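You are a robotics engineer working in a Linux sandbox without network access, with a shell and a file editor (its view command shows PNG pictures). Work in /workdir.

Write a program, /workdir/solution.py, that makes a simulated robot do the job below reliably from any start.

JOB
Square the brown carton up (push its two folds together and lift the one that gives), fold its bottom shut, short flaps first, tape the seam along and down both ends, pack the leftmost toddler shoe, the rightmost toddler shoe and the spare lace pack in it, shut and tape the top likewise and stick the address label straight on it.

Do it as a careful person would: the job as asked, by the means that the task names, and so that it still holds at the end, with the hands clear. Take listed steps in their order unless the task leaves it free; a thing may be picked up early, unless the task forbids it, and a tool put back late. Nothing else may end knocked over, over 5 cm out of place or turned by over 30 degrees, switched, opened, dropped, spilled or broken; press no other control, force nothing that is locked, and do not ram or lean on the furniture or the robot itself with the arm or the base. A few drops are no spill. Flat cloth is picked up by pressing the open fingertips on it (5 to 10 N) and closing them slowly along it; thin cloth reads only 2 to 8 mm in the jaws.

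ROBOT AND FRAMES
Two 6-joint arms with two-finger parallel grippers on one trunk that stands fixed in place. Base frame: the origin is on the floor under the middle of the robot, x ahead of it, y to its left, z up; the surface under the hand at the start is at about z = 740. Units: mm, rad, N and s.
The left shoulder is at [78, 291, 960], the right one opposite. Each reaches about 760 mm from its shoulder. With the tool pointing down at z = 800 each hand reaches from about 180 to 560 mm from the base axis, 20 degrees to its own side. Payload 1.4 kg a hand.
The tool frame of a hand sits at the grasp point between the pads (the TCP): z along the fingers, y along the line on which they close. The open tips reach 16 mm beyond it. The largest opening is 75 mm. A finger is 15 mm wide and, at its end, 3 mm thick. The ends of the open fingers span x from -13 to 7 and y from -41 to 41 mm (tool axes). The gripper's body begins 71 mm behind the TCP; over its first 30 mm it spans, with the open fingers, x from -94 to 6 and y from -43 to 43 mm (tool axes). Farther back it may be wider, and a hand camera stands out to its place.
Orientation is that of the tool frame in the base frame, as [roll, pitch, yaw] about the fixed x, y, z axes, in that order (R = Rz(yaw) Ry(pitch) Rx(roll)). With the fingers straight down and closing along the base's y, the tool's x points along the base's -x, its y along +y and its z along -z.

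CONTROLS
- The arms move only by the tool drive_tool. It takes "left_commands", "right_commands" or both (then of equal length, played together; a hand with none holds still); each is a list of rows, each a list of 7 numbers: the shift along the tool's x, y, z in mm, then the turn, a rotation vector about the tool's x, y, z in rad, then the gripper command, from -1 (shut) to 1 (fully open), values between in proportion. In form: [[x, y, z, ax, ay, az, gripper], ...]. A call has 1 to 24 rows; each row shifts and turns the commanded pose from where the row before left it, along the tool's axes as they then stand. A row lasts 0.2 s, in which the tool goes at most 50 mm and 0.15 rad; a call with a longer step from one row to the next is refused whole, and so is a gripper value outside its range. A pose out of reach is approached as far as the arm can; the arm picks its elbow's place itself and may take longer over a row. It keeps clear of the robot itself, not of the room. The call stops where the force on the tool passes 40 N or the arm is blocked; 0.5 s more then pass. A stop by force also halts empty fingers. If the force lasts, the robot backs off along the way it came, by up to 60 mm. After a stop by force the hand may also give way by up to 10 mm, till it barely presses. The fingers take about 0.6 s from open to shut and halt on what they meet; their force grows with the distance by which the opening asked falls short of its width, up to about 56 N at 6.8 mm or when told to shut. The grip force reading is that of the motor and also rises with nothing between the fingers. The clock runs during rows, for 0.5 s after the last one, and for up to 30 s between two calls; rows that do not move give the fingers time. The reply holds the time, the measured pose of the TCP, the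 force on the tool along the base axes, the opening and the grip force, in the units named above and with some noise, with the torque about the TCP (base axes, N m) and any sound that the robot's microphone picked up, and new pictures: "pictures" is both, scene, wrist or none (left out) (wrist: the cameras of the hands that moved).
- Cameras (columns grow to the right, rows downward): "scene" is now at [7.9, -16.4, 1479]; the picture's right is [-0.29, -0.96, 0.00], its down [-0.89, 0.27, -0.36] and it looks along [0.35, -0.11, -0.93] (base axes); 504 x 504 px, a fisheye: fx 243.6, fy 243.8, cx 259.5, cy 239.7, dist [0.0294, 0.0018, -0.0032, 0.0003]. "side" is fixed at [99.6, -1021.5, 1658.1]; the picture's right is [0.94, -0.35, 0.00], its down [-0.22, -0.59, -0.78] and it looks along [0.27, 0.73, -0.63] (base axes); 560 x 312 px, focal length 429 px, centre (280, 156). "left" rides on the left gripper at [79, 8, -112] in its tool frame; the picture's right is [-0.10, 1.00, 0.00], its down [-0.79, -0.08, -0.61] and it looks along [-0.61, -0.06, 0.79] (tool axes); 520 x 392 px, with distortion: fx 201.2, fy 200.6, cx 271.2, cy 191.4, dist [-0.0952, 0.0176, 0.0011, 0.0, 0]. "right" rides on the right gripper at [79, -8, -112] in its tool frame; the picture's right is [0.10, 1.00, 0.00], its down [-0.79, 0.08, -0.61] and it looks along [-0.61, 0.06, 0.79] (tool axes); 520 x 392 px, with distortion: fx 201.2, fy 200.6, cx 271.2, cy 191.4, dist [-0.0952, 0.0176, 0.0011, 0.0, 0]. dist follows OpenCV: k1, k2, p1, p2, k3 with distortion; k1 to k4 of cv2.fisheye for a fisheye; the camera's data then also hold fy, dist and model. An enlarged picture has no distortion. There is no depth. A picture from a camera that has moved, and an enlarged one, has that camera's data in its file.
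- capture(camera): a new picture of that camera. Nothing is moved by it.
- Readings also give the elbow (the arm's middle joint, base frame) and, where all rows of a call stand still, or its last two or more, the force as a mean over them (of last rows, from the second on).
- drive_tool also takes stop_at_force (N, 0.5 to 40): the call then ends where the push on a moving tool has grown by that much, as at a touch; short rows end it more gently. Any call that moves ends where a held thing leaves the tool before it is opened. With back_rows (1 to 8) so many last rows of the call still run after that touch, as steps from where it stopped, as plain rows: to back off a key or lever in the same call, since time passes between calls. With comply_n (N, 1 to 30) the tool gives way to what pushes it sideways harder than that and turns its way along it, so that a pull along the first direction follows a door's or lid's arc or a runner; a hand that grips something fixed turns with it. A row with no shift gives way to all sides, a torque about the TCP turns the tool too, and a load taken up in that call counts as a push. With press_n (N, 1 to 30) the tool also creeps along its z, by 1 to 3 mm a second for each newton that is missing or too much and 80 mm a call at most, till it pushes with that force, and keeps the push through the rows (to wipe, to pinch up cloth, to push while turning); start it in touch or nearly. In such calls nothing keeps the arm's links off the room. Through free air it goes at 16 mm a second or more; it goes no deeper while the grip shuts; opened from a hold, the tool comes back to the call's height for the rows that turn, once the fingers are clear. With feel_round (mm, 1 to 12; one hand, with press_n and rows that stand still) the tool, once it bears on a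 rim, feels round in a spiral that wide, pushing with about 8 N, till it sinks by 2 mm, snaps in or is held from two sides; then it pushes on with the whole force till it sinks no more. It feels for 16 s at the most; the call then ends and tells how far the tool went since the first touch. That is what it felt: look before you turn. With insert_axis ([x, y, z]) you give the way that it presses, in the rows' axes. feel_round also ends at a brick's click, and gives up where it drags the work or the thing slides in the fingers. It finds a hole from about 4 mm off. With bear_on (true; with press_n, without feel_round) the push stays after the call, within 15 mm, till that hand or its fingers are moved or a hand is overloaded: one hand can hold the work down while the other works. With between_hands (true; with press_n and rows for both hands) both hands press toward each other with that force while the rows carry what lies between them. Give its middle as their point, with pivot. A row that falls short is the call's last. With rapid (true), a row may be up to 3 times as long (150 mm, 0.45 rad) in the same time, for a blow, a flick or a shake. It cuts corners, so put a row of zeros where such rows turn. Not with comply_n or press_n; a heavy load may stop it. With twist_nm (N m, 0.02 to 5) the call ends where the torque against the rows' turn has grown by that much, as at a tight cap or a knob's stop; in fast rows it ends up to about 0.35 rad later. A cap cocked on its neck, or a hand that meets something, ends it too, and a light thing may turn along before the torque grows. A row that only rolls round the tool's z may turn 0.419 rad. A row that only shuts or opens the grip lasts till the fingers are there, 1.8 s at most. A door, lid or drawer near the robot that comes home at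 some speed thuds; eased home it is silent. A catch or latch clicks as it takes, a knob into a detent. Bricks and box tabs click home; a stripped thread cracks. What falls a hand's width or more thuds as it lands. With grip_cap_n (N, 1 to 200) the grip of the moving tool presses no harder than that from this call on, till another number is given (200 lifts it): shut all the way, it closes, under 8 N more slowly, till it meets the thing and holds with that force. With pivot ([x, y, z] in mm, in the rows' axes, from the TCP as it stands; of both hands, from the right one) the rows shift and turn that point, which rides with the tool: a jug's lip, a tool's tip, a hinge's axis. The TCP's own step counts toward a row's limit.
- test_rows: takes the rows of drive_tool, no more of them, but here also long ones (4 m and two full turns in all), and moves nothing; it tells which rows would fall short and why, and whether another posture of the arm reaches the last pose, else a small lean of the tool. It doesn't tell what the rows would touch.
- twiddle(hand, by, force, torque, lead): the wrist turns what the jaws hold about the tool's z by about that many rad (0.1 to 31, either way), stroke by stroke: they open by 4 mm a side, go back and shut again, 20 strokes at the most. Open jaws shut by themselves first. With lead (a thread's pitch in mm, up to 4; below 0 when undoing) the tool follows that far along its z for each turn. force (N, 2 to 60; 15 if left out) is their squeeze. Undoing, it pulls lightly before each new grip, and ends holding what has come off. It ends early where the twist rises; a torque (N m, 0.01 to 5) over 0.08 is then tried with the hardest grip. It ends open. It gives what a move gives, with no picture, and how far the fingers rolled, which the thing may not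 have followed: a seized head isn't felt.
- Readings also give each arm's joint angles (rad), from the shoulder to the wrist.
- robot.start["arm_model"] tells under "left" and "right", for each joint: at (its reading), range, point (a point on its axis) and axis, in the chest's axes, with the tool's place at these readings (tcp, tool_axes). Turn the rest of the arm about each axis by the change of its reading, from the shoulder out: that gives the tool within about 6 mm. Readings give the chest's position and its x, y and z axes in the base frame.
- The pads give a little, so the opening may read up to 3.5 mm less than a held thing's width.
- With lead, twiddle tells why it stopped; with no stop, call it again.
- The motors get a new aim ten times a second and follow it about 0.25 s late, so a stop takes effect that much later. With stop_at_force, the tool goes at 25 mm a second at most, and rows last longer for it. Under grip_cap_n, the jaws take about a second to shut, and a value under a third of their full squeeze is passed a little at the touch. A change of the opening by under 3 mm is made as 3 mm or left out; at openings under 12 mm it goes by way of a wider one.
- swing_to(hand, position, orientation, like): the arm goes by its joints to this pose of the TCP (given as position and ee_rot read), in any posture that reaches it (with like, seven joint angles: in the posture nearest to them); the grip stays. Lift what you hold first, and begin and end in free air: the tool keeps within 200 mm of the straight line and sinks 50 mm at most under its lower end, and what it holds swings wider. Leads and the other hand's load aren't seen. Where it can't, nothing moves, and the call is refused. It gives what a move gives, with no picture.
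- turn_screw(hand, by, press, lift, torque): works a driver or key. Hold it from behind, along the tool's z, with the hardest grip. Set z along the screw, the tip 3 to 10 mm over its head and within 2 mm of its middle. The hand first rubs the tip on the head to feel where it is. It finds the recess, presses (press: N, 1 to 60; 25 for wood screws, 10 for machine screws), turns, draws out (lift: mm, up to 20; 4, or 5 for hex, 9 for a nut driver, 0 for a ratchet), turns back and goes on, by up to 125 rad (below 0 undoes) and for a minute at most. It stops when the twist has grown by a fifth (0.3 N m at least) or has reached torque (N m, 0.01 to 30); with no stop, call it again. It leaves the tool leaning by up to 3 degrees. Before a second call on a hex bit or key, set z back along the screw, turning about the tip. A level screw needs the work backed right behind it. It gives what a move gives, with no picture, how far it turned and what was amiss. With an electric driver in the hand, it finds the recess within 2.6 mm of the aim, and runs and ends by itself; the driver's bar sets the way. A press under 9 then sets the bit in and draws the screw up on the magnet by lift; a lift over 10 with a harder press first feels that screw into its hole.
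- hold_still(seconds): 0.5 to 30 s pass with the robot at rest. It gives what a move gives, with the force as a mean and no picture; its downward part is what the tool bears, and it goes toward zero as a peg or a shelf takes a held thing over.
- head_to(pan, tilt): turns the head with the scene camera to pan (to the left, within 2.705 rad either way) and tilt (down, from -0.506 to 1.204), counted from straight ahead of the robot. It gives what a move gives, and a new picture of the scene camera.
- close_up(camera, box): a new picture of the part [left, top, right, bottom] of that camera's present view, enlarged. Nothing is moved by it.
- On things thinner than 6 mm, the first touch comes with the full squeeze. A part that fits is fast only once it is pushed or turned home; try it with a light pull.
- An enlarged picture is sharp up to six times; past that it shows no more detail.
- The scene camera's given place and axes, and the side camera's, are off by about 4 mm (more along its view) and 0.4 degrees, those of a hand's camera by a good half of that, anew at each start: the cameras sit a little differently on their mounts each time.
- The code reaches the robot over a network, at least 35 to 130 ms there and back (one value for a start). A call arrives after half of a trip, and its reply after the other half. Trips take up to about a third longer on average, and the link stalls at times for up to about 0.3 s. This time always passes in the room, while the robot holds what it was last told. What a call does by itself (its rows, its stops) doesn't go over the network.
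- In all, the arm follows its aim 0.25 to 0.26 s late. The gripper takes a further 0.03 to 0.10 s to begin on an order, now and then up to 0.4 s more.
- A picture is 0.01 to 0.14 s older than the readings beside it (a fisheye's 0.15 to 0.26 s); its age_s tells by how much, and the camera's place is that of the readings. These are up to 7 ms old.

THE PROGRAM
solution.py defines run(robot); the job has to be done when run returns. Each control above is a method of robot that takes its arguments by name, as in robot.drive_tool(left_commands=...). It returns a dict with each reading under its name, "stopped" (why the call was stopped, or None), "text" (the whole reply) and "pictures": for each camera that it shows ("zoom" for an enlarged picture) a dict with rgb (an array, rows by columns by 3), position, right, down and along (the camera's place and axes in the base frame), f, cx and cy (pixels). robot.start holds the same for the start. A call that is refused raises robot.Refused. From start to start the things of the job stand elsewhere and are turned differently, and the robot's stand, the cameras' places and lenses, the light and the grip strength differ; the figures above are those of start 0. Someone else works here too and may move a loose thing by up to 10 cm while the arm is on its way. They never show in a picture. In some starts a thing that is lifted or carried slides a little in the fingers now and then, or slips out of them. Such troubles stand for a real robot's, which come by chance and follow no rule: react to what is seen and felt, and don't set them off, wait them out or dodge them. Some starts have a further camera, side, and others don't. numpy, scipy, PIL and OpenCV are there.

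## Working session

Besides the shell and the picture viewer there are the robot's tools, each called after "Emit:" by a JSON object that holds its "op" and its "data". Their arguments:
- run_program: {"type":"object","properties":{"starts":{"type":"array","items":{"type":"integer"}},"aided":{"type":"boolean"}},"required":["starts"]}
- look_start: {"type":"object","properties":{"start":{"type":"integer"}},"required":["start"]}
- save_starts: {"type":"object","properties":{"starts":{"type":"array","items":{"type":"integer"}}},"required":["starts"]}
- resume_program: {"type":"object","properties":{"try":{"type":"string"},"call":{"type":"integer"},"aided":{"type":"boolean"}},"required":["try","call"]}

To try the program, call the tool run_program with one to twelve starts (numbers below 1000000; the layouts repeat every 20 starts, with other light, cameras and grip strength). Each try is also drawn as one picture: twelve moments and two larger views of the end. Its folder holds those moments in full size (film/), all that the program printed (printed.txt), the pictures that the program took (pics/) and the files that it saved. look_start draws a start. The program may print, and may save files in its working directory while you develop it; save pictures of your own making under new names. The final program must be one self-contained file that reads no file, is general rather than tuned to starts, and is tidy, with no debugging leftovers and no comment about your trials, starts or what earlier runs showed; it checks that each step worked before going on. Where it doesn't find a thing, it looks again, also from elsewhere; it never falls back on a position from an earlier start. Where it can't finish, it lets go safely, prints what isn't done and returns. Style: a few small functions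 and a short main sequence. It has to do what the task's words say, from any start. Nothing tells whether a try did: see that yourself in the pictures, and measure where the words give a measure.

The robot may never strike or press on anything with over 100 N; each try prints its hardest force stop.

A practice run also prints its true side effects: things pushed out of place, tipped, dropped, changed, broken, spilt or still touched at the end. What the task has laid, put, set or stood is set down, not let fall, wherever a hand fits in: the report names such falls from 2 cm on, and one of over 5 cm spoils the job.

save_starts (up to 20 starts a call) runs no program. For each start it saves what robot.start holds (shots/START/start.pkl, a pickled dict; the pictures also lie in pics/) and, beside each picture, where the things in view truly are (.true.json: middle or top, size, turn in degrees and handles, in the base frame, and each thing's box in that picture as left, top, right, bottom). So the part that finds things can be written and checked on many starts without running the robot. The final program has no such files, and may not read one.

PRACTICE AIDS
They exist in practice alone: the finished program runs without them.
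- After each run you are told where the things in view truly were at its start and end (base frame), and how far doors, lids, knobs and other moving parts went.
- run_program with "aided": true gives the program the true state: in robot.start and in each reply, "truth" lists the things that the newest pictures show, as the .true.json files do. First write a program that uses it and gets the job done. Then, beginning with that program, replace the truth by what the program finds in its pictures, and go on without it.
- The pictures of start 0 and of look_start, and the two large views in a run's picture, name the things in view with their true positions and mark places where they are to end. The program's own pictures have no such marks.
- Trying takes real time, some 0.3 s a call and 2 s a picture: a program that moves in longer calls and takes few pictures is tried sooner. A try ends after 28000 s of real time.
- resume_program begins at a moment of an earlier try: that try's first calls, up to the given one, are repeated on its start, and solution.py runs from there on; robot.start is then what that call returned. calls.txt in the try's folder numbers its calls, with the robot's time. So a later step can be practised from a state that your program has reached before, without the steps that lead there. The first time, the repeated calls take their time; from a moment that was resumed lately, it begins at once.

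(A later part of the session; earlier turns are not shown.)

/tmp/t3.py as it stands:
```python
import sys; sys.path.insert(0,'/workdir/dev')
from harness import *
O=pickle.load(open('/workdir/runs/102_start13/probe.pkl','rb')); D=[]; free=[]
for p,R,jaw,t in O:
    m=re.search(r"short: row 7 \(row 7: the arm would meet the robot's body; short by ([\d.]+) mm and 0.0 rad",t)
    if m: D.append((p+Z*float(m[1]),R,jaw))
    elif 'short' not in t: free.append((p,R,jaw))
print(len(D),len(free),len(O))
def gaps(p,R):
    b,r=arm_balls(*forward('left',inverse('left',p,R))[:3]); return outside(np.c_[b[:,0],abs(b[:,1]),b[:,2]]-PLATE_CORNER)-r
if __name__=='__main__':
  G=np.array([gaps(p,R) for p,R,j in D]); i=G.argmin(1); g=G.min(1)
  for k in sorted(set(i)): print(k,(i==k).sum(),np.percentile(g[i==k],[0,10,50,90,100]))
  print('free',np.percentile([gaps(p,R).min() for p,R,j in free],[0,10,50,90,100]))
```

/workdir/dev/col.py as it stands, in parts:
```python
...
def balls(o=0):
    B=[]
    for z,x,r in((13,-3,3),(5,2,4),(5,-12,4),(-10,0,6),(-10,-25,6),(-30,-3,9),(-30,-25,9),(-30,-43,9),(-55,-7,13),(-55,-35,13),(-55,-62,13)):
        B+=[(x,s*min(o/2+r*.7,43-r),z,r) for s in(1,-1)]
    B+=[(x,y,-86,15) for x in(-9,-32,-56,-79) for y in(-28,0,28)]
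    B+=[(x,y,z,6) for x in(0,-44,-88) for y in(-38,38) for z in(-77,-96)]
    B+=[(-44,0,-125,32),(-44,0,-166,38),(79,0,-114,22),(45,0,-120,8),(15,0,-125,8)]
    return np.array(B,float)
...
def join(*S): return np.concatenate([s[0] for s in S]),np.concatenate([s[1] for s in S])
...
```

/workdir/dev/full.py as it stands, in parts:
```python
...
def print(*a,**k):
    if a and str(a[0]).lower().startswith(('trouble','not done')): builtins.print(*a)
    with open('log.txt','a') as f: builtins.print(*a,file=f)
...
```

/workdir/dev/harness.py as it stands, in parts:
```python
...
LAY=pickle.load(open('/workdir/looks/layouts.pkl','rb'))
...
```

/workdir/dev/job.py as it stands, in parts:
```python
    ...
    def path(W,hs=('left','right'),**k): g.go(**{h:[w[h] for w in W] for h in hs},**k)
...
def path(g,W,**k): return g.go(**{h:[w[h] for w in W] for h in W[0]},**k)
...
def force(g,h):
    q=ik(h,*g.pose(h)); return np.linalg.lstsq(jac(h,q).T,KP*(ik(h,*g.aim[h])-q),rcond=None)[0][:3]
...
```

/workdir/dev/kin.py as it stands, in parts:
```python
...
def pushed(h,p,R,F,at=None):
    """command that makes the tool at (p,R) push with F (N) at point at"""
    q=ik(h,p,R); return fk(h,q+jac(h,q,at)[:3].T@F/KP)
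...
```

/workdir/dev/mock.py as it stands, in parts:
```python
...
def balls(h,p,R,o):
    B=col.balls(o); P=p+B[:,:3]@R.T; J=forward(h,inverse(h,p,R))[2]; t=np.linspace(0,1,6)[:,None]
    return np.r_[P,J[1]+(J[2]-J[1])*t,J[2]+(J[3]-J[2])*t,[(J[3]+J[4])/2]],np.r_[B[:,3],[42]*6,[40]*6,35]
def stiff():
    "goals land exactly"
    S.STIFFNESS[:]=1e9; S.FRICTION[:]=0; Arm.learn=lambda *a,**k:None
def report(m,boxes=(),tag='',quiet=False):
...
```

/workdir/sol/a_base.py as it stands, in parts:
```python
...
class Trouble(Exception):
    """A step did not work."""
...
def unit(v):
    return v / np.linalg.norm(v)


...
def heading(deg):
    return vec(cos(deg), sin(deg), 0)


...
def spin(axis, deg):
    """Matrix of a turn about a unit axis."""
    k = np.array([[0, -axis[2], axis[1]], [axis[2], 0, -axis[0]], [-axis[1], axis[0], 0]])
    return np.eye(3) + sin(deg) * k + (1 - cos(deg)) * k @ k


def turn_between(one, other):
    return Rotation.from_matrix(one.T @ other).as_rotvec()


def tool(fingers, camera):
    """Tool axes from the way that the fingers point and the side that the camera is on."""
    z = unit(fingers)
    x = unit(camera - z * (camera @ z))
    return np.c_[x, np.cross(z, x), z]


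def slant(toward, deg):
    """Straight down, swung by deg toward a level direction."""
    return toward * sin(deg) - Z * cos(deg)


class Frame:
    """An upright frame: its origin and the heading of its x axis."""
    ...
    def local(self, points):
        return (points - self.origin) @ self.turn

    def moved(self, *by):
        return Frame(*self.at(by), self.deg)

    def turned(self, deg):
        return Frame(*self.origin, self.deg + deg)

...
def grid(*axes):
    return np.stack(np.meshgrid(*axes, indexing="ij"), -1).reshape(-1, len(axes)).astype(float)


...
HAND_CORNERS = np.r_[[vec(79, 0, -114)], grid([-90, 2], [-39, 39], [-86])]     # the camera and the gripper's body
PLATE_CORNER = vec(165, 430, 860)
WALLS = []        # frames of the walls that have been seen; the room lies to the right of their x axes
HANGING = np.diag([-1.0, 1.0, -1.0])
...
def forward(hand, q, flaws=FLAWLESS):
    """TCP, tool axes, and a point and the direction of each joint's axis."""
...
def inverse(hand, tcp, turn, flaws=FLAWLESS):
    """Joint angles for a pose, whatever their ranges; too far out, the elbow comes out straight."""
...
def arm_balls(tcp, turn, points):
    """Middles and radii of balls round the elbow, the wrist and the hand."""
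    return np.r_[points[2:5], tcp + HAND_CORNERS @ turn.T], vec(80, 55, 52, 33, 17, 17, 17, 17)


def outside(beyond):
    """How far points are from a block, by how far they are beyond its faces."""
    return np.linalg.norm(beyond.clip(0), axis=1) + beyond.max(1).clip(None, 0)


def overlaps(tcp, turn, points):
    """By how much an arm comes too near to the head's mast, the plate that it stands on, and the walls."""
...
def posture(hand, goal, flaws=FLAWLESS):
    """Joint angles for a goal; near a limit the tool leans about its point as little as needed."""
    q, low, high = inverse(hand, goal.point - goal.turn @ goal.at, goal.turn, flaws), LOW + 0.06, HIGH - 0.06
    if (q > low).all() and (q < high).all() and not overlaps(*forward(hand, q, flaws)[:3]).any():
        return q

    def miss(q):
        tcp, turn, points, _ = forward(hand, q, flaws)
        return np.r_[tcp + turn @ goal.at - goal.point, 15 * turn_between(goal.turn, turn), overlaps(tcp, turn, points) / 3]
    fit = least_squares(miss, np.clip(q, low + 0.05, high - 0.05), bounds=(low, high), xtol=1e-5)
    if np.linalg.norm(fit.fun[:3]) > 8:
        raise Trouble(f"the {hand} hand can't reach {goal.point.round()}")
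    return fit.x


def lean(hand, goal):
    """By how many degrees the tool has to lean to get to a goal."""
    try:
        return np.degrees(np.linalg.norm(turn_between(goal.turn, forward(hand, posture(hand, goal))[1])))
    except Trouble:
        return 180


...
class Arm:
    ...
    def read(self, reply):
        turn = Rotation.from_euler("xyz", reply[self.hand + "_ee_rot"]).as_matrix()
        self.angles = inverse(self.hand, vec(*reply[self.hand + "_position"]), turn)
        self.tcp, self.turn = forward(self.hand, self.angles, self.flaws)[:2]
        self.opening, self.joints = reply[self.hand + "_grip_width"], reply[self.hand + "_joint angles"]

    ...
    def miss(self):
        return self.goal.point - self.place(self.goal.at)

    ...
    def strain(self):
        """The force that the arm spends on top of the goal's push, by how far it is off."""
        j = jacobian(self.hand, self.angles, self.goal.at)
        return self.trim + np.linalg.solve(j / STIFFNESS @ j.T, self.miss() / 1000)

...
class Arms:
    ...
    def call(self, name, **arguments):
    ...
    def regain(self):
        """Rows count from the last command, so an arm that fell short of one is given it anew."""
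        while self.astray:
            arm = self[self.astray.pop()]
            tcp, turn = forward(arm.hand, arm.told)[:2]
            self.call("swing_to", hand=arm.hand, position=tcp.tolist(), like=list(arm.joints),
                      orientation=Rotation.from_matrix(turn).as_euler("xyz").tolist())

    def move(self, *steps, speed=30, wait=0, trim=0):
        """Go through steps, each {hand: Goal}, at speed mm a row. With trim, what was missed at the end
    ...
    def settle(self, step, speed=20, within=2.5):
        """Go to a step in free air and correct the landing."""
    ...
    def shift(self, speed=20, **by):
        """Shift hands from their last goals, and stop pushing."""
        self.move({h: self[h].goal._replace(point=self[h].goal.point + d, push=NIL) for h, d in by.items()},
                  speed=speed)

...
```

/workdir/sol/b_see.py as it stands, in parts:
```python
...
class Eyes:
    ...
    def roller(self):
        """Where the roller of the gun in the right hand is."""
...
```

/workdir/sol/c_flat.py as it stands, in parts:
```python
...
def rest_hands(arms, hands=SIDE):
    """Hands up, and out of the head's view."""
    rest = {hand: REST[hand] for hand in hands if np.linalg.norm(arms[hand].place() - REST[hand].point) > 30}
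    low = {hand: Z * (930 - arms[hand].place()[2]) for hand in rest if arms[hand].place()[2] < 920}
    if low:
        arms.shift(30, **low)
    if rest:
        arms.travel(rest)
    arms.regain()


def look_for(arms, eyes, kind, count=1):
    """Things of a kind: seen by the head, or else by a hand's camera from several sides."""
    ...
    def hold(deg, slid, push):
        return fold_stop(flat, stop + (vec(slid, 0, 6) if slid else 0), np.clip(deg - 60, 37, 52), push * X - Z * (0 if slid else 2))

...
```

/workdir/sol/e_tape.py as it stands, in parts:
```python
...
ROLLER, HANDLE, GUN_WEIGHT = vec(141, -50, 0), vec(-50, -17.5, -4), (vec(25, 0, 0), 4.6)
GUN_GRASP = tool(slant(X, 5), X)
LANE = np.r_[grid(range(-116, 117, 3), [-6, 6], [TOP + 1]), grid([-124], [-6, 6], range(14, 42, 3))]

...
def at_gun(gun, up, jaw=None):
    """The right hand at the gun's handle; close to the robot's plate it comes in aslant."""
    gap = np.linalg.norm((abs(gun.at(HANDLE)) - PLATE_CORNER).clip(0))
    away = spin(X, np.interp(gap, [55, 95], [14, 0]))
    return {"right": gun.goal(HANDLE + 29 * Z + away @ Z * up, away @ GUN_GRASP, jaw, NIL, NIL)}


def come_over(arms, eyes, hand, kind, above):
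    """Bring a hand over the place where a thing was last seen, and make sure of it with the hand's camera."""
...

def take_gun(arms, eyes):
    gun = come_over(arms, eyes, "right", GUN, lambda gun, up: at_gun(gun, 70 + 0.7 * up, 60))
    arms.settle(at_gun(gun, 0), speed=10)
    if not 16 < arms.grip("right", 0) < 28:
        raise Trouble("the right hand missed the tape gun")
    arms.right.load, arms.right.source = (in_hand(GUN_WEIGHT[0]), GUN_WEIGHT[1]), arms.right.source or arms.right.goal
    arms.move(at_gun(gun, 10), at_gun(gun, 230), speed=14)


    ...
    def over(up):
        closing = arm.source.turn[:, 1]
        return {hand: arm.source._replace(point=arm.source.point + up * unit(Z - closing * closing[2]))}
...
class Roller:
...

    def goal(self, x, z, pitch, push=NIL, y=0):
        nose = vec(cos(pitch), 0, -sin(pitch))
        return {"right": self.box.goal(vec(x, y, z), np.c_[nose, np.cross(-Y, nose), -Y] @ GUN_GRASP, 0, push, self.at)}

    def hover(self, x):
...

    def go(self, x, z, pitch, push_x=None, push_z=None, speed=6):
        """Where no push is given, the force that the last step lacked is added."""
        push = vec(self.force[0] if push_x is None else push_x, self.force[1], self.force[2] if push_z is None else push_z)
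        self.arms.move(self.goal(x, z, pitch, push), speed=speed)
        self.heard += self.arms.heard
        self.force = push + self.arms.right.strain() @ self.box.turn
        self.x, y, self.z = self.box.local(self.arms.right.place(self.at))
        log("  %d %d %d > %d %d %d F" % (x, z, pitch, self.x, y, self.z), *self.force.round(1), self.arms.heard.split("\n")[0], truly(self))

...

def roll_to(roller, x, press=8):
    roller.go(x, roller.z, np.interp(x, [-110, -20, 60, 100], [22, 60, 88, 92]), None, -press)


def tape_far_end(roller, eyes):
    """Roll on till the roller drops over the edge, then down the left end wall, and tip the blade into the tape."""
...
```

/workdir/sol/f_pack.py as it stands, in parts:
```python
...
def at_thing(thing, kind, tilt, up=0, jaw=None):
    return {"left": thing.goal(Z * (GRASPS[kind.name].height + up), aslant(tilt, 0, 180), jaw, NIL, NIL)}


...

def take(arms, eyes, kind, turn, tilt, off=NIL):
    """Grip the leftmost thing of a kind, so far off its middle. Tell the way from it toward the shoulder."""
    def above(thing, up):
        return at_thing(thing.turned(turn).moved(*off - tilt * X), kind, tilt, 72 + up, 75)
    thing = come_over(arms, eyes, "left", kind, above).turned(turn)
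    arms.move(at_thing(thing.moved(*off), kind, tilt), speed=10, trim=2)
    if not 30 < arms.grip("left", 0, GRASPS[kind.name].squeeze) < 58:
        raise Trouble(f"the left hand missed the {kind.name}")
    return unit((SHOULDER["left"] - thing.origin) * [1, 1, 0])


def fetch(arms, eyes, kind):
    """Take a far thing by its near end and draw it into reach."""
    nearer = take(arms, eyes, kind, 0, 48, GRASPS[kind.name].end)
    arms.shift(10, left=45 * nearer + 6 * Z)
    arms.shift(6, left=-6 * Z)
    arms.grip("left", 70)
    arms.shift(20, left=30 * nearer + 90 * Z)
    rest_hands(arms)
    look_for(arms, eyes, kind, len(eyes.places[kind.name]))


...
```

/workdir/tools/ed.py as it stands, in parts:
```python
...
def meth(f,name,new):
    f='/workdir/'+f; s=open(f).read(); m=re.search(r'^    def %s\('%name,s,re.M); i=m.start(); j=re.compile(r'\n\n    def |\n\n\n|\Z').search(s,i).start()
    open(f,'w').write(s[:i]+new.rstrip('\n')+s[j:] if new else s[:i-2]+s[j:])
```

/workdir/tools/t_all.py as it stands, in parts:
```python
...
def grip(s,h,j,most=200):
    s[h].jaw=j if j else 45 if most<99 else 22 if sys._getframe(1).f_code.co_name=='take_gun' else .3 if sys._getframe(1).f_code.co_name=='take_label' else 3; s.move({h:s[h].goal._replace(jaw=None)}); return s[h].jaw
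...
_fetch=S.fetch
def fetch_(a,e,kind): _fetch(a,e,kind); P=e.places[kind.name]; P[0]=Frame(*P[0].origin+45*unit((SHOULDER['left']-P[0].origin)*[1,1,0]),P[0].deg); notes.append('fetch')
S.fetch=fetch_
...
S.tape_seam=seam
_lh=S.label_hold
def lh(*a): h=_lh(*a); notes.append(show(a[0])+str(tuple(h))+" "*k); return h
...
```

```bash
cd /workdir; cat > /tmp/t4.py <<'E'
exec(open('/tmp/t3.py').read().split("if __name__")[0])
import col
def g2(p,R,j):
    B=col.balls((j+1)*37.5); b=p+B[:,:3]@R.T; return outside(np.c_[b[:,0],abs(b[:,1]),b[:,2]]-PLATE_CORNER)-B[:,3],b
G=np.array([g2(*d)[0] for d in D]); i=G.argmin(1); g=G.min(1); B=col.balls(75)
for k in sorted(set(i)): print(k,B[k],(i==k).sum(),np.sort(g[i==k]).round().astype(int)[::max(1,(i==k).sum()//14)])
print('free',np.percentile([g2(*d)[0].min() for d in free],[0,10,50,90,100]))
E
python3 /tmp/t4.py
```

```text
337 47 400
0 [-3.  39.6 13.   3. ] 34 [-4 -3 -2 -1  2  3  4  5  5 13 21 28 40 49 62 67 75]
1 [ -3.  -39.6  13.    3. ] 52 [-4 -2 -1  1  2  3  5  7  9 14 19 35 42 46 50 53 71 93]
2 [ 2. 39.  5.  4.] 15 [  1   2   4   5   6  14  18  23  28  31  37  50  61  67 124]
3 [  2. -39.   5.   4.] 11 [  2   3   4  14  22  24  34  42  66  89 115]
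4 [-12.  39.   5.   4.] 7 [ -4  -1  18  19  19  26 115]
5 [-12. -39.   5.   4.] 3 [ 2 38 81]
6 [  0.  37. -10.   6.] 2 [ 6 39]
7 [  0. -37. -10.   6.] 3 [-6 10 11]
8 [-25.  37. -10.   6.] 7 [-2  3  4  5  6  7 19]
9 [-25. -37. -10.   6.] 2 [3 9]
10 [ -3.  34. -30.   9.] 5 [ 9 13 13 16 29]
11 [ -3. -34. -30.   9.] 10 [ 8  8 11 12 12 16 19 20 32 34]
13 [-25. -34. -30.   9.] 1 [15]
14 [-43.  34. -30.   9.] 4 [ 0  5  7 10]
15 [-43. -34. -30.   9.] 6 [-2 -1  2  4  4 12]
16 [ -7.  30. -55.  13.] 2 [ 3 17]
17 [ -7. -30. -55.  13.] 7 [ 5 15 16 17 17 18 37]
19 [-35. -30. -55.  13.] 1 [18]
20 [-62.  30. -55.  13.] 3 [13 18 19]
21 [-62. -30. -55.  13.] 7 [ 5  8 11 17 18 18 31]
31 [-79. -28. -86.  15.] 2 [-8  7]
33 [-79.  28. -86.  15.] 1 [4]
34 [  0. -38. -77.   6.] 2 [29 34]
36 [  0.  38. -77.   6.] 2 [20 92]
37 [  0.  38. -96.   6.] 1 [-5]
42 [-88. -38. -77.   6.] 8 [ 9 11 14 20 20 26 47 53]
43 [-88. -38. -96.   6.] 1 [-7]
44 [-88.  38. -77.   6.] 10 [ 4  8 10 11 13 16 22 24 28 38]
45 [-88.  38. -96.   6.] 1 [13]
47 [ -44.    0. -166.   38.] 4 [-13  -9  -4  41]
48 [  79.    0. -114.   22.] 123 [-22 -19 -16 -14 -13 -12 -12 -11  -9  -9  -7  -6  -5  -1   3  10]
free [-17.88  -9.48   3.15  10.31  15.74]
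```

```bash
cd /workdir; cat > /tmp/t5.py <<'E'
exec(open('/tmp/t4.py').read().split("G=np.array")[0].replace('"if __name__"','"if __na"+"me__"'))
rows=[]
for p,R,j in D:
    g,b=g2(p,R,j); B=col.balls((j+1)*37.5); k=g.argmin(); base=(np.hypot(b[:,0]-60,b[:,1]-300)-B[:,3]); q=inverse('left',p,R)
    rows.append((g.min(),k,*b[k],base.min(),b[base.argmin(),2],*q[1:],j))
rows=np.array(rows); rows=rows[np.argsort(-rows[:,0])]
print(rows[:90:2])
E
python3 /tmp/t5.py
```

```text
337 47 400
[[ 124.32    2.    229.44  290.47  970.96   26.22 1035.48   -0.55    2.34    1.13    0.9    -0.23   -1.  ]
 [ 115.17    3.    212.26  229.73  969.4    50.69 1009.44   -0.23    2.29    1.37    2.52    0.81   -1.  ]
 [  93.37    1.    203.18  259.08  948.48   41.12 1066.73   -0.12    2.31    1.4     2.43    0.21    0.3 ]
 [  89.07    3.    211.3   256.65  940.74   42.21 1008.61   -0.58    2.37    1.25    2.26    0.77    1.  ]
 [  81.36    1.    137.72  187.39  944.36   35.59 1022.21   -0.49    2.35    1.31    2.18    0.67   -1.  ]
 [  74.82    0.    120.54  403.6   937.82    4.68 1056.79   -0.58    2.35    1.27    1.21    0.      0.3 ]
 [  70.75    1.    189.56  412.22  929.54   33.05 1028.19   -0.38    2.62    1.03    2.65   -0.09    0.3 ]
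 [  67.04    0.    157.47  423.85  930.04   45.3  1032.3    -0.1     2.3     1.34    0.73   -0.46    0.3 ]
 [  63.63    0.    173.11  405.58  926.13   25.93 1032.16   -0.52    2.36    1.09    1.66    0.06   -1.  ]
 [  62.12    0.    198.76  280.7   915.68   27.57 1037.53   -0.4     2.34    1.18    1.24   -0.18    0.3 ]
 [  58.73    0.    132.91  432.14  921.69   29.57 1030.38   -0.53    2.38    1.09    1.52    0.17   -1.  ]
 [  53.14   42.    122.77  157.42  919.14   33.61 1027.53   -0.36    2.72    1.02    2.7    -0.15    0.3 ]
 [  51.71    1.    175.96  364.43  913.6    81.99 1005.31   -0.59    2.49    1.24    1.74   -1.32   -1.  ]
 [  50.23    2.    211.95  311.54  887.15   57.32 1009.73   -0.16    2.35    1.05    1.19   -0.16    0.3 ]
 [  48.79    0.    139.89  194.16  911.79   30.85 1038.67   -0.31    2.35    1.19    1.29   -0.08   -1.  ]
 [  47.06    1.    176.77  312.18  908.66   32.98 1024.97   -0.53    2.42    1.24    1.85    0.53    0.3 ]
 [  45.67    1.    124.3   215.81  908.67   18.9  1042.57   -0.41    2.39    1.22    1.66   -0.13    0.3 ]
 [  45.24    1.    187.96  295.21  902.43   84.23 1009.25   -0.59    2.48    1.21    1.45   -1.39   -1.  ]
 [  42.3     1.    136.28  222.04  905.3    78.94 1012.21   -0.63    2.49    1.17    1.58   -1.14    0.3 ]
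 [  41.07   47.    131.61  509.07  844.58  183.    844.58    0.79    2.75   -1.21    0.81    1.37   -1.  ]
 [  40.1     0.    148.78  225.74  903.1    82.51 1011.32   -0.63    2.5     1.2     1.58    1.59    0.3 ]
 [  39.02    6.    203.23  410.57  883.77   67.29  977.48   -0.28    2.48    0.75    1.28    0.12    0.3 ]
 [  37.68    5.    170.89  442.8   899.23   48.15 1002.37   -0.42    2.71    0.71    2.63   -0.31    1.  ]
 [  37.01   17.    211.67  231.35  877.95  114.81  938.29   -0.04    2.55    0.66    1.58   -0.74   -1.  ]
 [  34.84    1.    151.93  423.17  897.84   79.55 1003.72   -0.57    2.49    1.17    1.93    1.19    0.3 ]
 [  34.18    3.    146.15  453.27  890.27   53.72  989.12   -0.36    2.58    0.78    2.16   -0.23   -1.  ]
 [  32.39   11.    180.94  160.36  898.19   60.17  954.23   -0.27    2.63    0.56    2.25   -0.13   -1.  ]
 [  30.62    2.    197.97  359.04  870.58   99.45  967.11   -0.49    2.59    0.91    1.83    1.17   -1.  ]
 [  29.25    1.    130.58  431.86  892.19   37.66 1018.     -0.41    2.55    0.98    2.33   -0.15    1.  ]
 [  28.46    0.    164.78  415.47  891.46   46.39 1016.38   -0.31    2.37    1.05    1.46   -0.19    0.3 ]
 [  27.78    2.    194.7   189.44  871.32  121.02  963.95   -0.33    2.56    0.91    1.42    1.51   -1.  ]
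 [  25.7     4.    175.5   385.24  887.78   97.93  910.08   -0.22    2.63    0.95    0.98    1.4     1.  ]
 [  24.45   44.    127.99  449.96  882.99  131.25  972.78   -0.15    2.72    0.48    0.47    1.24   -1.  ]
 [  23.45    2.    190.22  234.12  870.83  102.7   971.1    -0.41    2.56    0.95    1.62    1.18   -1.  ]
 [  21.69   44.    143.79  436.06  887.02  137.64  989.49   -0.18    2.66    0.61    0.81    1.27   -1.  ]
 [  21.36    0.    134.4   410.39  884.36   46.88 1022.45   -0.19    2.36    1.11    1.53    0.06    1.  ]
 [  21.15    1.    137.77  447.53  876.62   97.44 1014.4    -0.27    2.52    0.91    1.95   -0.66   -1.  ]
 [  20.08   36.    181.41  437.81  878.71  144.13  925.6    -0.01    2.59    0.31    1.31    0.75   -1.  ]
 [  19.53   11.    191.74  437.6   866.44  156.78  915.64    0.      2.43    0.76    1.52   -1.1    -1.  ]
 [  19.18    8.    171.54  452.75  868.58  147.2   957.06   -0.07    2.48    0.84    1.23    1.2    -1.  ]
 [  18.93   20.     72.4   455.5   879.21  135.49  899.5    -0.1     2.59    0.66    1.49    1.91    0.3 ]
 [  18.76   11.    151.42  457.66  862.33  133.98  954.66   -0.1     2.55    0.54    1.8    -0.76    0.3 ]
 [  18.47    4.    186.81  402.48  865.39  128.43  950.75   -0.16    2.43    0.97    1.63    1.02   -1.  ]
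 [  18.      2.    187.    321.5   803.17  122.72  904.17   -0.08    2.65    0.55    1.56    0.92    1.  ]
 [  17.69   19.    195.68  428.92  860.75  151.2   940.16    0.07    2.72    0.22    2.33   -1.49    0.3 ]]
```

```bash
cd /workdir; cat > /tmp/t6.py <<'E'
exec(open('/tmp/t4.py').read().split("G=np.array")[0].replace('"if __name__"','"if __na"+"me__"'))
def far(p,R,j):
    g,b=g2(p,R,j); B=col.balls((j+1)*37.5); return (np.hypot(b[:,0]-60,b[:,1]-300)-B[:,3]).min()>105 and g.argmin()>9 and g.argmin()<47 and g.min()<30
E=[d for d in D if far(*d)]; print(len(E))
def gap(v,p,R):
    P=np.r_[grid(v[:2],[-v[2],v[2]],[v[3]]),grid(v[4:6],[-v[6],v[6]],[v[7]])]; b=p+P@R.T
    return (outside(np.c_[b[:,0],abs(b[:,1]),b[:,2]]-PLATE_CORNER)-np.repeat(v[8:],4)).min()
v0=vec(-88,0,38,-86,-55,-3,32,-45,22,24)
r=least_squares(lambda v:np.r_[[gap(v,p,R) for p,R,j in E],(v-v0)/6],v0,loss='soft_l1',f_scale=3); print(r.x)
for j in(-1,.3,1): print(j,np.sort([gap(r.x,p,R) for p,R,k in E if k==j]).round())
for j in(-1,.3,1): print('old',j,np.sort([gaps(p,R)[4:].min() for p,R,k in E if k==j]).round())
E
python3 /tmp/t6.py
```

```text
337 47 400
40
[-80.05  -2.01  48.45 -63.32 -28.62   0.97  36.34 -38.92  15.92  21.46]
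-1 [-4. -3. -2. -1. -1. -1.  0.  1.  4.  5.]
0.3 [-2. -1. -1. -1. -0.  0.  0.  1.  1.  2.  2.  2.  2.  3.  7.]
1 [-3. -2. -2. -2. -2. -2. -1. -1. -0. -0.  0.  1.  2.  2.  4.]
old -1 [11. 12. 13. 15. 16. 17. 24. 25. 40. 48.]
old 0.3 [-11.  -1.  -1.   5.  12.  18.  19.  23.  30.  32.  37.  37.  37.  41.  53.]
old 1 [-20.  -3.  -2.   4.  10.  11.  14.  16.  16.  21.  27.  28.  28.  34.  48.]
```

```bash
cd /workdir; grep -n "overlaps\|arm_balls" -r sol dev tools | grep -v "^sol/a_base" | cut -c1-140; (time python3 tools/t_all.py all 0 9 12 13 > /tmp/before.txt) 2>&1 | grep real; cat /tmp/before.txt
```

```text
sol/g_label.py:25:        balls, radii = arm_balls(*forward(hold.hand, posture(hold.hand, goal))[:3])
dev/calplan2.py:17:    return not overlaps(p,R,J).any() and (B[0][:-13,2]-B[1][:-13]).min()>900 and col.apart(B,o)>75 and col.apart(B,col.MA
dev/calplan.py:6:    if overlaps(p,R,J).any() or abs(inverse(h,p,R)-q).max()>1e-3: return False
dev/calplan4.py:5:    return not overlaps(p,R,J).any() and (B[0][:-13,2]-B[1][:-13]).min()>790 and col.apart(B,o)>75 and col.apart(B,col.MAS
dev/calplan3.py:8:    return not overlaps(p,R,J).any() and (B[0][:-13,2]-B[1][:-13]).min()>848 and col.gap((B[0][:-13],B[1][:-13]),col.PLATE
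real	0m45.723s
0/3 (316,-194,740,-90) | 0/11 lean-r 14@0 | 0/14 l-feeder 7@2 | 0/20 (425,-85,794,-44)('left', -15, -90, 0, 34) | 
9/3 (372,-210,740,-90) | 9/10 lean-l 11@7 | 9/11 lean-r 11@0 | 9/12 fetch lean-l 10@0 | 9/13 lean-l 13@0 | 9/14 lean-l 12@0 | 9/20 (430,-180,794,-48)('right', 60, -90, 36, 10)          lean-r 14@13 | 
12/3 (388,-162,740,-90) lean-l 14@0 | 12/10 lean-l 9@7 | 12/12 fetch lean-l 23@0 | 12/13 lean-l 8@0 | 12/14 lean-l 13@0 | 12/17 lean-r 9@5 | 12/20 (430,-180,794,-48)('right', 60, -90, 36, 10)             lean-r 14@13 | 
13/3 (332,-122,740,-90) l-feeder -6@3 | 13/4 lean-l 19@0 | 13/9 lean-r 11@21 | 13/14 lean-l 24@5 | 13/19 lean-r 11@28 | 13/20 (430,-180,794,-48)('left', 0, 90, 0, 15)              | 
```

```bash
cd /workdir; python3 - <<'E'
import glob,re
for f in sorted(glob.glob('runs/10[01]_*/log.txt')+glob.glob('runs/097_*/log.txt')):
    cur=[]
    for l in open(f):
        m=re.match(r'#\s+(-?\d+) (-?\d+) (\d+) > (-?\d+) (-?\d+) (-?\d+) F (\S+) (\S+) (\S+)',l)
        if m:
            x=int(m[1])
            if x in(60,30,0,-30,-60,-90,-118) and int(m[2])>40: cur.append('%3d/%4.1f'%(int(m[5]),float(m[8])))
        elif l.startswith('   tape') and cur: print(f[5:17],' '.join(cur),l.strip()[:100]); cur=[]
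        elif l.startswith('   roller'): cur.append(l.strip()[7:20].ljust(14))
E
```

```text
097_start108 off -24 err -    0/-0.5   0/-0.5  -2/ 0.1   0/-0.2   0/-2.6  -2/-0.3   3/-1.1 tape 1.0
097_start108 off -21 err 1    0/ 0.7  -1/ 0.7   0/-0.9  -1/ 0.1   0/-0.9  -1/-0.3   1/ 1.3 tape 1.0
100_start109 off -7 err -2    0/ 0.9   0/ 1.9   0/ 1.5   1/ 2.4   1/ 2.5   0/ 2.1   0/ 2.6 tape 1.0
100_start113 off -5 err -3    0/-0.7   0/-0.4   0/-0.6   0/-0.9  -1/-1.1   0/-0.7   1/-0.2 tape 1.0
100_start113 off -3 err -1    0/-1.7   0/-2.4   0/-3.2  -1/-5.2  -5/-3.4   0/-1.2   0/-1.7 tape 1.0
100_start140 off -9 err 4     1/-2.1  -1/-1.8   0/-1.8   0/-2.0  -1/-3.4  -2/-3.3   0/-2.6 tape 1.0
100_start140 off -7 err 4     0/-2.9  -1/-3.9   0/-4.0  -1/-7.9  -6/-7.0  -1/-4.5   1/-3.5 tape 1.0
100_start146 off -6 err -2    0/-0.5   0/ 0.2   0/ 0.5   1/ 0.2   1/-0.3  -1/-0.3   0/-0.4 tape 1.0
100_start146 off -2 err 1     0/-0.9   0/-2.2   0/-2.4   0/-1.8  -2/-2.9  -5/-2.7   1/-1.8 tape 1.0
101_start142 off -24 err 1    1/ 1.4   0/ 2.1   1/ 1.5   0/ 2.8   0/ 2.3   0/ 2.1   1/ 1.3 tape 1.0
101_start142 off -13 err 3    0/ 3.2   0/ 6.1  -1/ 7.4   2/ 8.6   2/ 8.5   0/ 4.8   2/ 2.7 tape ##########..................................############################################
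101_start142 off -29 err 2    0/ 4.2   0/ 7.5   0/ 7.8   0/ 9.6   3/ 8.9   0/ 6.0   1/ 2.8 tape ###########.................................############################################
101_start142 off -10 err 3    0/ 0.4   0/-0.7   0/-1.3   0/ 0.1  -1/-1.4   0/-0.3   0/-0.1 tape 1.0
101_start149 off -9 err -0    0/ 0.7   0/ 0.5   0/ 1.4   0/ 1.0   1/ 0.4   0/ 0.0   1/ 0.7 tape 1.0
101_start150 off -12 err 4    0/-0.2   1/-0.4   0/-0.3   0/ 0.4   0/-0.8  -1/ 0.3   2/ 0.2 tape 1.0
101_start150 off -11 err 2    0/-0.1   0/-0.9   0/-1.5   0/ 0.8  -1/-1.2   0/-0.7   1/-0.4 tape ########################################################################################
101_start152 off -1 err -2    0/ 0.2   0/ 0.2   0/ 0.5   0/ 1.3   2/ 0.5   0/-0.5   3/ 1.2 tape 1.0
101_start153 off -8 err -6   -1/ 1.3  -1/ 1.0   0/ 1.1   0/ 1.0   0/ 0.0   0/-0.2   1/ 0.3 tape 1.0
101_start166 off -3 err 2     0/-1.3   0/-0.9   0/-0.6   1/-0.9   0/-1.7  -1/-2.2   1/-0.4 tape 1.0
101_start166 off -2 err 0     0/-2.5   0/-2.4   0/-2.3   0/-1.4  -2/-3.2  -5/-0.1   3/ 0.5 tape 1.0
```

```bash
cd /workdir; tools/e <<'E'
sub(A,'''PLATE_CORNER = vec(165, 430, 860)
''','''GUARDED = np.r_[grid([-80, -2], [-47, 47], [-64]), grid([-29, 1], [-39, 39], [-37])]     # what the robot keeps off itself
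PLATE_CORNER = vec(165, 430, 860)
''')
fn(A,'arm_balls','''def arm_balls(tcp, turn, points, axes):
    """Middles and radii of balls round the elbow, the wrist, its motor and the hand."""
    motor = points[4] + np.cross(axes[3], points[3] - points[4]) * 0.95
    return np.r_[points[2:5], [motor], tcp + HAND_CORNERS @ turn.T], vec(80, 55, 52, 48, 33, 17, 17, 17, 17)
''')
fn(A,'overlaps','''def overlaps(hand, q, flaws):
    """By how much an arm comes too near to the head's mast, the plate that it stands on, and the walls."""
    arm, (read, turn) = forward(hand, q, flaws), forward(hand, q)[:2]
    links = np.r_[np.linspace(*arm[2][2:4], 5), arm[2][4:5]]
    balls, radii = arm_balls(*arm)
    gaps = outside(abs(np.r_[balls, read + GUARDED @ turn.T]) - PLATE_CORNER) - np.r_[radii, [21] * len(GUARDED)]
    return vec(101 - np.hypot(links[:, 0] + 35, links[:, 1]).min(), -gaps.min(),
               *[(wall.local(balls)[:, 1] + radii).max() for wall in WALLS]).clip(0)
''')
sub(A,"not overlaps(*forward(hand, q, flaws)[:3]).any()","not overlaps(hand, q, flaws).any()")
sub(A,'''        tcp, turn, points, _ = forward(hand, q, flaws)
        return np.r_[tcp + turn @ goal.at - goal.point, 15 * turn_between(goal.turn, turn), overlaps(tcp, turn, points) / 3]''','''        tcp, turn = forward(hand, q, flaws)[:2]
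        return np.r_[tcp + turn @ goal.at - goal.point, 15 * turn_between(goal.turn, turn), overlaps(hand, q, flaws) / 3]''')
meth(A,'regain','''    def regain(self, hands):
        """Rows count from the last command, so an arm that fell short of one is given it anew."""
        for hand in self.astray.intersection(hands):
            tcp, turn = forward(hand, self[hand].told)[:2]
            self.astray.remove(hand)
            self.call("swing_to", hand=hand, position=tcp.tolist(), like=list(self[hand].joints),
                      orientation=Rotation.from_matrix(turn).as_euler("xyz").tolist())
''')
sub(C,"arms.regain()","arms.regain(hands)")
sub('dev/mock.py',"[(J[3]+J[4])/2]],np.r_[B[:,3],[42]*6,[40]*6,35]","[(J[3]+J[4])/2]],np.r_[B[:,3],[42]*6,[40]*6,35]\n_b=balls\ndef balls(h,p,R,o):\n    P,r=_b(h,p,R,o); P[-13]=arm_balls(*forward(h,inverse(h,p,R)))[0][3]; r[-13]=36; return P,r")
E
python3 tools/t_all.py all 0 9 > /tmp/a1.txt & python3 tools/t_all.py all 12 13 > /tmp/a2.txt; wait; cat /tmp/a1.txt /tmp/a2.txt
```

```text
lint done
0/3 (316,-194,740,-90) | 0/11 lean-r 14@0 | 0/14 l-feeder 4@2 lean-l 10@0 | 12/3 (388,-162,740,-90) lean-l 14@0 | 12/10 lean-l 9@7 | 12/12 fetch lean-l 23@0 | 12/13 lean-l 8@0 | 12/14 lean-l 13@0 | 12/17 lean-r 9@5 | Traceback (most recent call last):
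  File "/workdir/tools/t_all.py", line 80, in <module>
    elif i: fn(arms,e,*a)
            ~~^^^^^^^^^^^
  File "/workdir/sol/g_label.py", line 84, in stick_label
    hold = take_label(arms, eyes, eyes.carton(SHUT))
  File "/workdir/sol/g_label.py", line 34, in take_label
    hold = label_hold(box, label)
  File "/workdir/tools/t_all.py", line 51, in lh
    def lh(*a): h=_lh(*a); notes.append(show(a[0])+str(tuple(h))+" "*k); return h
                  ~~~^^^^
  File "/workdir/sol/g_label.py", line 28, in label_hold
    return min(HOLDS, key=lambda hold: max(3, fault(hold, 0), fault(hold, 42)))
  File "/workdir/sol/g_label.py", line 28, in <lambda>
    return min(HOLDS, key=lambda hold: max(3, fault(hold, 0), fault(hold, 42)))
                                              ~~~~~^^^^^^^^^
  File "/workdir/sol/g_label.py", line 25, in fault
    balls, radii = arm_balls(*forward(hold.hand, posture(hold.hand, goal))[:3])
                   ~~~~~~~~~^^^^^^^^^^^^^^^^^^^^^^^^^^^^^^^^^^^^^^^^^^^^^^^^^^^
TypeError: arm_balls() missing 1 required positional argument: 'axes'
Traceback (most recent call last):
  File "/workdir/tools/t_all.py", line 80, in <module>
    elif i: fn(arms,e,*a)
            ~~^^^^^^^^^^^
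  File "/workdir/sol/g_label.py", line 84, in stick_label
    hold = take_label(arms, eyes, eyes.carton(SHUT))
  File "/workdir/sol/g_label.py", line 34, in take_label
    hold = label_hold(box, label)
  File "/workdir/tools/t_all.py", line 51, in lh
    def lh(*a): h=_lh(*a); notes.append(show(a[0])+str(tuple(h))+" "*k); return h
                  ~~~^^^^
  File "/workdir/sol/g_label.py", line 28, in label_hold
    return min(HOLDS, key=lambda hold: max(3, fault(hold, 0), fault(hold, 42)))
  File "/workdir/sol/g_label.py", line 28, in <lambda>
    return min(HOLDS, key=lambda hold: max(3, fault(hold, 0), fault(hold, 42)))
                                              ~~~~~^^^^^^^^^
  File "/workdir/sol/g_label.py", line 25, in fault
    balls, radii = arm_balls(*forward(hold.hand, posture(hold.hand, goal))[:3])
                   ~~~~~~~~~^^^^^^^^^^^^^^^^^^^^^^^^^^^^^^^^^^^^^^^^^^^^^^^^^^^
TypeError: arm_balls() missing 1 required positional argument: 'axes'
```

```bash
cd /workdir; tools/e <<'E'
sub(G,"posture(hold.hand, goal))[:3])","posture(hold.hand, goal)))")
sub(T,'''def take_gun(arms, eyes):
    gun = come_over(arms, eyes, "right", GUN, lambda gun, up: at_gun(gun, 70 + 0.7 * up, 60))
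    arms.settle(at_gun(gun, 0), speed=10)
''','''def reach_down(arms, hand, over):
    """Lower the open hand round a low thing till its tips meet the table, and lift them just clear of it."""
    arms.settle(over(6), speed=10)
    for up in range(0, -40, -6):
        arms.move(over(up), speed=6, trim=3)
        if arms[hand].miss()[2] < -4:
            break
    print("   table at", round(up - arms[hand].miss()[2]))
    arms.settle(over(min(4, up - arms[hand].miss()[2] + 6)), speed=6)


def take_gun(arms, eyes):
    gun = come_over(arms, eyes, "right", GUN, lambda gun, up: at_gun(gun, 70 + 0.7 * up, 56))
    reach_down(arms, "right", lambda up: at_gun(gun, up))
''')
sub(T,'''    def goal(self, x, z, pitch, push=NIL, y=0):
        nose = vec(cos(pitch), 0, -sin(pitch))
        return {"right": self.box.goal(vec(x, y, z), np.c_[nose, np.cross(-Y, nose), -Y] @ GUN_GRASP, 0, push, self.at)}
''','''    def goal(self, x, z, pitch, push=NIL, y=0, yaw=0):
        nose = vec(cos(pitch), 0, -sin(pitch))
        turn = spin(Z, yaw) @ np.c_[nose, np.cross(-Y, nose), -Y] @ GUN_GRASP
        return {"right": self.box.goal(vec(x, y, z), turn, 0, push, self.at)}
''')
sub(T,'''    def go(self, x, z, pitch, push_x=None, push_z=None, speed=6):''','''    def go(self, x, z, pitch, push_x=None, push_z=None, speed=6, yaw=0):''')
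sub(T,"self.arms.move(self.goal(x, z, pitch, push), speed=speed)","self.arms.move(self.goal(x, z, pitch, push, 0, yaw), speed=speed)")
sub(T,"        self.force = push + self.arms.right.strain() @ self.box.turn\n","        self.force = np.clip(push + self.arms.right.strain() @ self.box.turn, -ROLLER_FORCE, ROLLER_FORCE)\n")
sub(T,"GUN_GRASP = tool(slant(X, 5), X)\n","GUN_GRASP, ROLLER_FORCE = tool(slant(X, 5), X), vec(30, 4, 30)\n")
fn(T,'roll_to','''def roll_to(roller, x, press=8):
    """The roller doesn't slide sideways, so it is steered the way that it is pushed."""
    pitch = np.interp(x, [-110, -20, 60, 100], [22, 60, 88, 92])
    roller.go(x, roller.z, pitch, None, -press, yaw=-1.3 * roller.force[1])
''')
fn(P,'take','''def take(arms, eyes, kind, turn, tilt, off=NIL):
    """Grip the leftmost thing of a kind, so far off its middle. Tell the way from it toward the shoulder."""
    def above(thing, up):
        return at_thing(thing.turned(turn).moved(*off - tilt * X), kind, tilt, 72 + up, 75)
    thing = come_over(arms, eyes, "left", kind, above).turned(turn).moved(*off)
    if kind is PACK:
        reach_down(arms, "left", lambda up: at_thing(thing, kind, tilt, up))
    else:
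        arms.move(at_thing(thing, kind, tilt), speed=10, trim=2)
    if not 30 < arms.grip("left", 0, GRASPS[kind.name].squeeze) < 58:
        raise Trouble(f"the left hand missed the {kind.name}")
    return unit((SHOULDER["left"] - thing.origin) * [1, 1, 0])
''')
sub(P,'''    arms.shift(20, left=30 * nearer + 90 * Z)
    rest_hands(arms)
    look_for(arms, eyes, kind, len(eyes.places[kind.name]))
''','''    arms.shift(20, left=30 * nearer + 90 * Z)
    eyes.places[kind.name][0].origin += 45 * nearer
''')
sub('tools/t_all.py',"P=e.places[kind.name]; P[0]=Frame(*P[0].origin+45*unit((SHOULDER['left']-P[0].origin)*[1,1,0]),P[0].deg); ","")
sub('tools/t_all.py',"_lh=S.label_hold","_bg=S.best_grasp\ndef bg(*a):\n    r=_bg(*a)\n    if len(a)>2: notes.append(' '.join(notes)+' g%d/%d/%d'%r+' '*k)\n    return r\nS.best_grasp=bg\n_lh=S.label_hold")
E
python3 tools/t_all.py all 0 9 > /tmp/a1.txt & python3 tools/t_all.py all 12 13 > /tmp/a2.txt; wait; cat /tmp/a1.txt /tmp/a2.txt | tr -s ' '
```

```text
lint done
0/3 (316,-194,740,-90) | 0/11 lean-r 14@0 | 0/12 g0/28/3 | 0/13 g0/28/3 | 0/14 g0/32/4 l-feeder 2@8 lean-l 10@0 | 0/20 (425,-85,794,-44)('left', -15, -90, 0, 34) | 
9/3 (372,-210,740,-90) | 9/10 lean-l 11@7 | 9/11 lean-r 11@0 | 9/12 fetch g0/44/4 lean-l 10@0 | 9/13 g0/44/5 lean-l 13@0 | 9/14 g0/40/3 lean-l 12@0 | 9/20 (430,-180,794,-48)('right', 60, -90, 36, 10) lean-r 14@13 | 
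12/3 (388,-162,740,-90) lean-l 14@0 | 12/10 lean-l 9@7 | 12/12 fetch fetch g0/44/3 lean-l 23@0 | 12/13 g0/44/3 lean-l 8@0 | 12/14 g0/40/3 lean-l 13@0 | 12/17 lean-r 9@5 | 12/20 (430,-180,794,-48)('right', 60, -90, 36, 10) lean-r 14@13 | 
13/3 (332,-122,740,-90) l-feeder -6@3 | 13/4 mast -5@0 lean-l 19@0 | 13/9 lean-r 11@12 | 13/11 lean-r 14@0 | 13/12 g0/28/3 | 13/13 g0/28/3 | 13/14 g0/4/8 lean-l 30@19 | 13/19 lean-r 11@19 | 13/20 (430,-180,794,-48)('left', 0, 90, 0, 15) | 
```

```bash
cd /workdir; cat > /tmp/t7.py <<'E'
import sys; sys.path.insert(0,'/workdir/dev')
from harness import *
for k in (13,14,17,18,19,10,3): print(k,LAY[k]['pack'])
for name,fl in [('0',FLAWLESS)]:
  for deg in(59,239):
    for off in(0,15):
      F=Frame(*vec(221,252,740)+off*heading(59),deg)
      for up in(0,-20): print(deg,off,up,[round(lean('left',at_thing(F,PACK,t,up)['left'])) for t in(-40,-30,-20,-10,4,14,25,32,40)])
box=Frame(375,-35,794.5,-49)
for deg in(0,180): print([ (round(lean('left',at_thing(box.moved(72,0,FLOOR+42).turned(deg),PACK,t)['left'])),round(lean('left',at_thing(box.moved(72,0,FLOOR+150).turned(deg),PACK,t)['left']))) for t in(-40,-30,-20,-10,4,14,25,32,40)])
E
python3 /tmp/t7.py; grep -h "^   left\|^   right" runs/101_start153/log.txt runs/100_start113/log.txt; grep -A12 "== 13" runs/100_start113/log.txt | cut -c1-200
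```

```text
13 [(221.0, 252.0, 59.0)]
14 [(309.0, 202.0, -87.0)]
17 [(382.0, 179.0, -106.0)]
18 [(360.0, 388.0, -94.0)]
19 [(371.0, 143.0, -107.0)]
10 [(444.0, 300.0, -126.0)]
3 [(434.0, 261.0, -31.0)]
59 0 0 [0, 0, 0, 0, 6, 11, 14, 15, 18]
59 0 -20 [0, 0, 0, 2, 8, 12, 14, 15, 17]
59 15 0 [0, 0, 0, 0, 4, 9, 12, 13, 15]
59 15 -20 [0, 0, 0, 0, 5, 9, 12, 13, 15]
239 0 0 [28, 30, 29, 27, 22, 18, 13, 12, 14]
239 0 -20 [31, 30, 29, 27, 22, 18, 14, 12, 14]
239 15 0 [27, 27, 25, 23, 18, 15, 11, 11, 15]
239 15 -20 [27, 27, 25, 23, 18, 15, 11, 11, 15]
[(52, 60), (42, 50), (32, 40), (22, 30), (8, 16), (0, 6), (0, 0), (0, 0), (0, 0)]
[(55, 55), (55, 55), (55, 55), (55, 56), (57, 58), (59, 62), (63, 66), (66, 69), (69, 73)]
   left -0.7 1.7 0.2 0.9 0.6 -2.1 6.2 -13.2 13.1 1.5 -1.0 0.94
   right 0.7 0.7 0.2 2.2 -0.3 -1.0 15.6 -9.9 -11.0 1.0 -1.1 0.96
   left -0.0 1.8 0.1 1.0 0.6 -2.3 7.7 -7.6 11.0 1.3 -1.0 0.96
   right 1.0 0.7 0.2 2.0 -0.4 -0.9 13.3 -9.6 -10.7 1.0 -1.1 0.93
== 13pack: call 360 t669
   box (399,-16,792,-47) th88 rb90
   ! 363 left hand out of reach, approached as far as the arm can: row 9 (row 9: the arm would meet the robot's body; short by 3.0 mm and 0.0 rad)
   l lace pack err [ 4. -1.  0.] 
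   ! 365 left hand out of reach, approached as far as the arm can: row 2 (row 2: the arm would meet the robot's body; short by 8.0 mm and 0.017 rad)
Trouble: the left hand missed the lace pack
    > (399,-16,792,-47) th88 bb90 fb90 lb90 rb90
   ! 371 left hand out of reach, approached as far as the arm can: row 10 (row 10: joint 4 at its end (1 is at the shoulder); short by 8.0 mm and 0.035 rad)
   l lace pack err [ 5. -1.  0.] 
   ! 381 stops so far: 1, the hardest at 40 N stopped in row 8 (left hand): the force on the tool passed its limit at 40 N (the readings are from after the sto
Trouble: stopped in row 8 (left hand): the force on the tool passed its limit at 40 N (the readings are from after the stop); the commanded pose is now the measured one
    > (399,-16,792,-47) th88 bb90 fb90 lb90 rb90
   ! 383 stops so far: 1, the hardest at 40 N
```

```bash
cd /workdir; tools/e <<'E'
sub(P,'''    """Grip the leftmost thing of a kind, so far off its middle. Tell the way from it toward the shoulder."""''','''    """Grip the leftmost thing of a kind, so far off its middle. Tell the way from it to where the arm is at ease."""''')
sub(P,'''    return unit((SHOULDER["left"] - thing.origin) * [1, 1, 0])
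''','''    inward = (SHOULDER["left"] - thing.origin) * [1, 1, 0]
    return unit(inward) * min(1, np.linalg.norm(inward) / 150 - 2)
''')
sub('tools/t_all.py',"_bg=S.best_grasp","S.reach_down=lambda a,h,over:a.settle(over(0))\n_bg=S.best_grasp")
E
python3 tools/t_all.py all 0 1 2 3 4 5 6 7 8 10 > /tmp/a1.txt & python3 tools/t_all.py all 11 13 14 15 16 17 18 19 > /tmp/a2.txt; wait; cat /tmp/a1.txt /tmp/a2.txt | tr -s ' ' | sed -E 's/[0-9]+\/3 \([-0-9,]+\) \| //; s/[0-9]+\/1[234] g0\/(28|40)\/3 \| //g'
```

```text
lint done
0/11 lean-r 14@0 | 0/14 g0/32/4 l-feeder 4@2 lean-l 10@0 | 0/20 (425,-85,794,-44)('left', -15, -90, 0, 34) | 
1/3 (388,-218,740,-90) lean-l 9@0 | 1/10 lean-l 9@7 | 1/12 g0/28/3 lean-l 8@11 | 1/13 g0/28/3 lean-l 8@11 | 1/14 g0/44/3 | 1/20 (430,-180,794,-48)('left', 15, -90, 0, 15) lean-l 13@5 | 
2/3 (316,-298,740,-90) r-leaflet -2@10 lean-r 10@27 | 2/9 mast 0@19 | 2/10 lean-l 16@7 | 2/11 lean-r 30@0 | 2/12 g0/36/3 | 2/13 g0/36/3 | 2/14 g0/40/3 lean-l 8@11 | 2/20 (390,-235,794,-55)('left', -15, 90, 0, 15) | 
3/12 g0/28/3 lean-l 8@11 | 3/13 g0/28/3 lean-l 8@11 | 3/20 (415,-150,794,-48)('left', -15, 90, 0, 15) | 
4/12 g0/36/3 lean-l 8@0 | 4/13 g0/28/3 lean-l 9@11 | 4/14 g0/32/3 lean-l 9@11 | 4/20 (430,-180,794,-48)('left', 0, 90, 0, 15) | 
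5/3 (316,-330,740,-90) lean-l 9@12 lean-r 10@27 | 5/9 mast 0@19 lean-r 8@22 | 5/12 g0/36/3 | 5/13 g0/36/3 | 5/14 g0/40/3 lean-l 8@11 | 5/19 lean-r 8@29 | 5/20 (390,-235,794,-55)('left', -15, 90, 0, 15) | 
6/10 lean-l 11@7 | 6/11 lean-r 11@0 | 6/12 g0/28/3 lean-l 11@11 | 6/13 g0/28/3 lean-l 11@11 | 6/14 g180/40/3 lean-l 17@0 | 6/20 (410,-210,794,-51)('left', -30, -90, 0, 34) | 
7/12 g0/28/3 lean-l 8@11 | 7/13 g0/28/3 lean-l 8@11 | 7/14 g0/44/4 | 7/20 (430,-180,794,-48)('left', 0, 90, 0, 15) | 
8/10 lean-l 14@7 | 8/11 lean-r 13@0 | 8/12 g0/44/3 | 8/13 g0/36/3 | 8/20 (390,-235,794,-55)('left', 0, 90, 0, 15) | 
10/3 (316,-66,740,-90) r-gun 2@9 | 10/20 (425,-85,794,-44)('left', 0, 90, 0, 15) | 
11/3 (324,-290,740,-90) lean-r 10@27 | 11/10 lean-l 11@7 | 11/11 lean-r 11@0 | 11/12 g0/44/3 | 11/13 g0/36/3 | 11/20 (410,-210,794,-51)('left', 0, 90, 0, 15) | 
13/3 (332,-122,740,-90) l-feeder -6@3 | 13/4 mast -5@0 lean-l 19@0 | 13/9 lean-r 11@21 | 13/11 lean-r 14@0 | 13/14 g0/4/8 lean-l 30@11 | 13/19 lean-r 11@28 | 13/20 (430,-180,794,-48)('left', 0, 90, 0, 15) | 
14/4 lean-l 9@0 | 14/9 lean-r 16@21 | 14/17 lean-r 9@5 | 14/19 lean-r 16@28 | 14/20 (455,-105,794,-41)('left', -30, 90, 0, 15) | 
15/20 (415,-150,794,-48)('left', -30, 90, 0, 15) | 
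16/3 (324,-194,740,-90) r-leaflet 3@3 | 16/10 lean-l 15@0 | 16/11 lean-r 13@0 | 16/12 g0/12/8 lean-l 9@11 | 16/20 (425,-85,794,-44)('right', 40, -90, 36, 10) | 
17/9 lean-r 28@21 | 17/10 lean-l 9@7 | 17/12 g0/28/3 lean-l 8@11 | 17/13 g0/28/3 lean-l 8@11 | 17/19 lean-r 28@28 | 17/20 (430,-180,794,-48)('left', 0, 90, 0, 15) | 
18/4 lean-l 12@0 | 18/9 lean-r 21@21 | 18/19 lean-r 21@28 | 18/20 (425,-85,794,-44)('left', 0, 90, 0, 15) | 
19/3 (396,-154,740,-90) r-gun 0@9 | 19/20 (445,-140,794,-45)('left', 0, 90, 0, 15) | 
```

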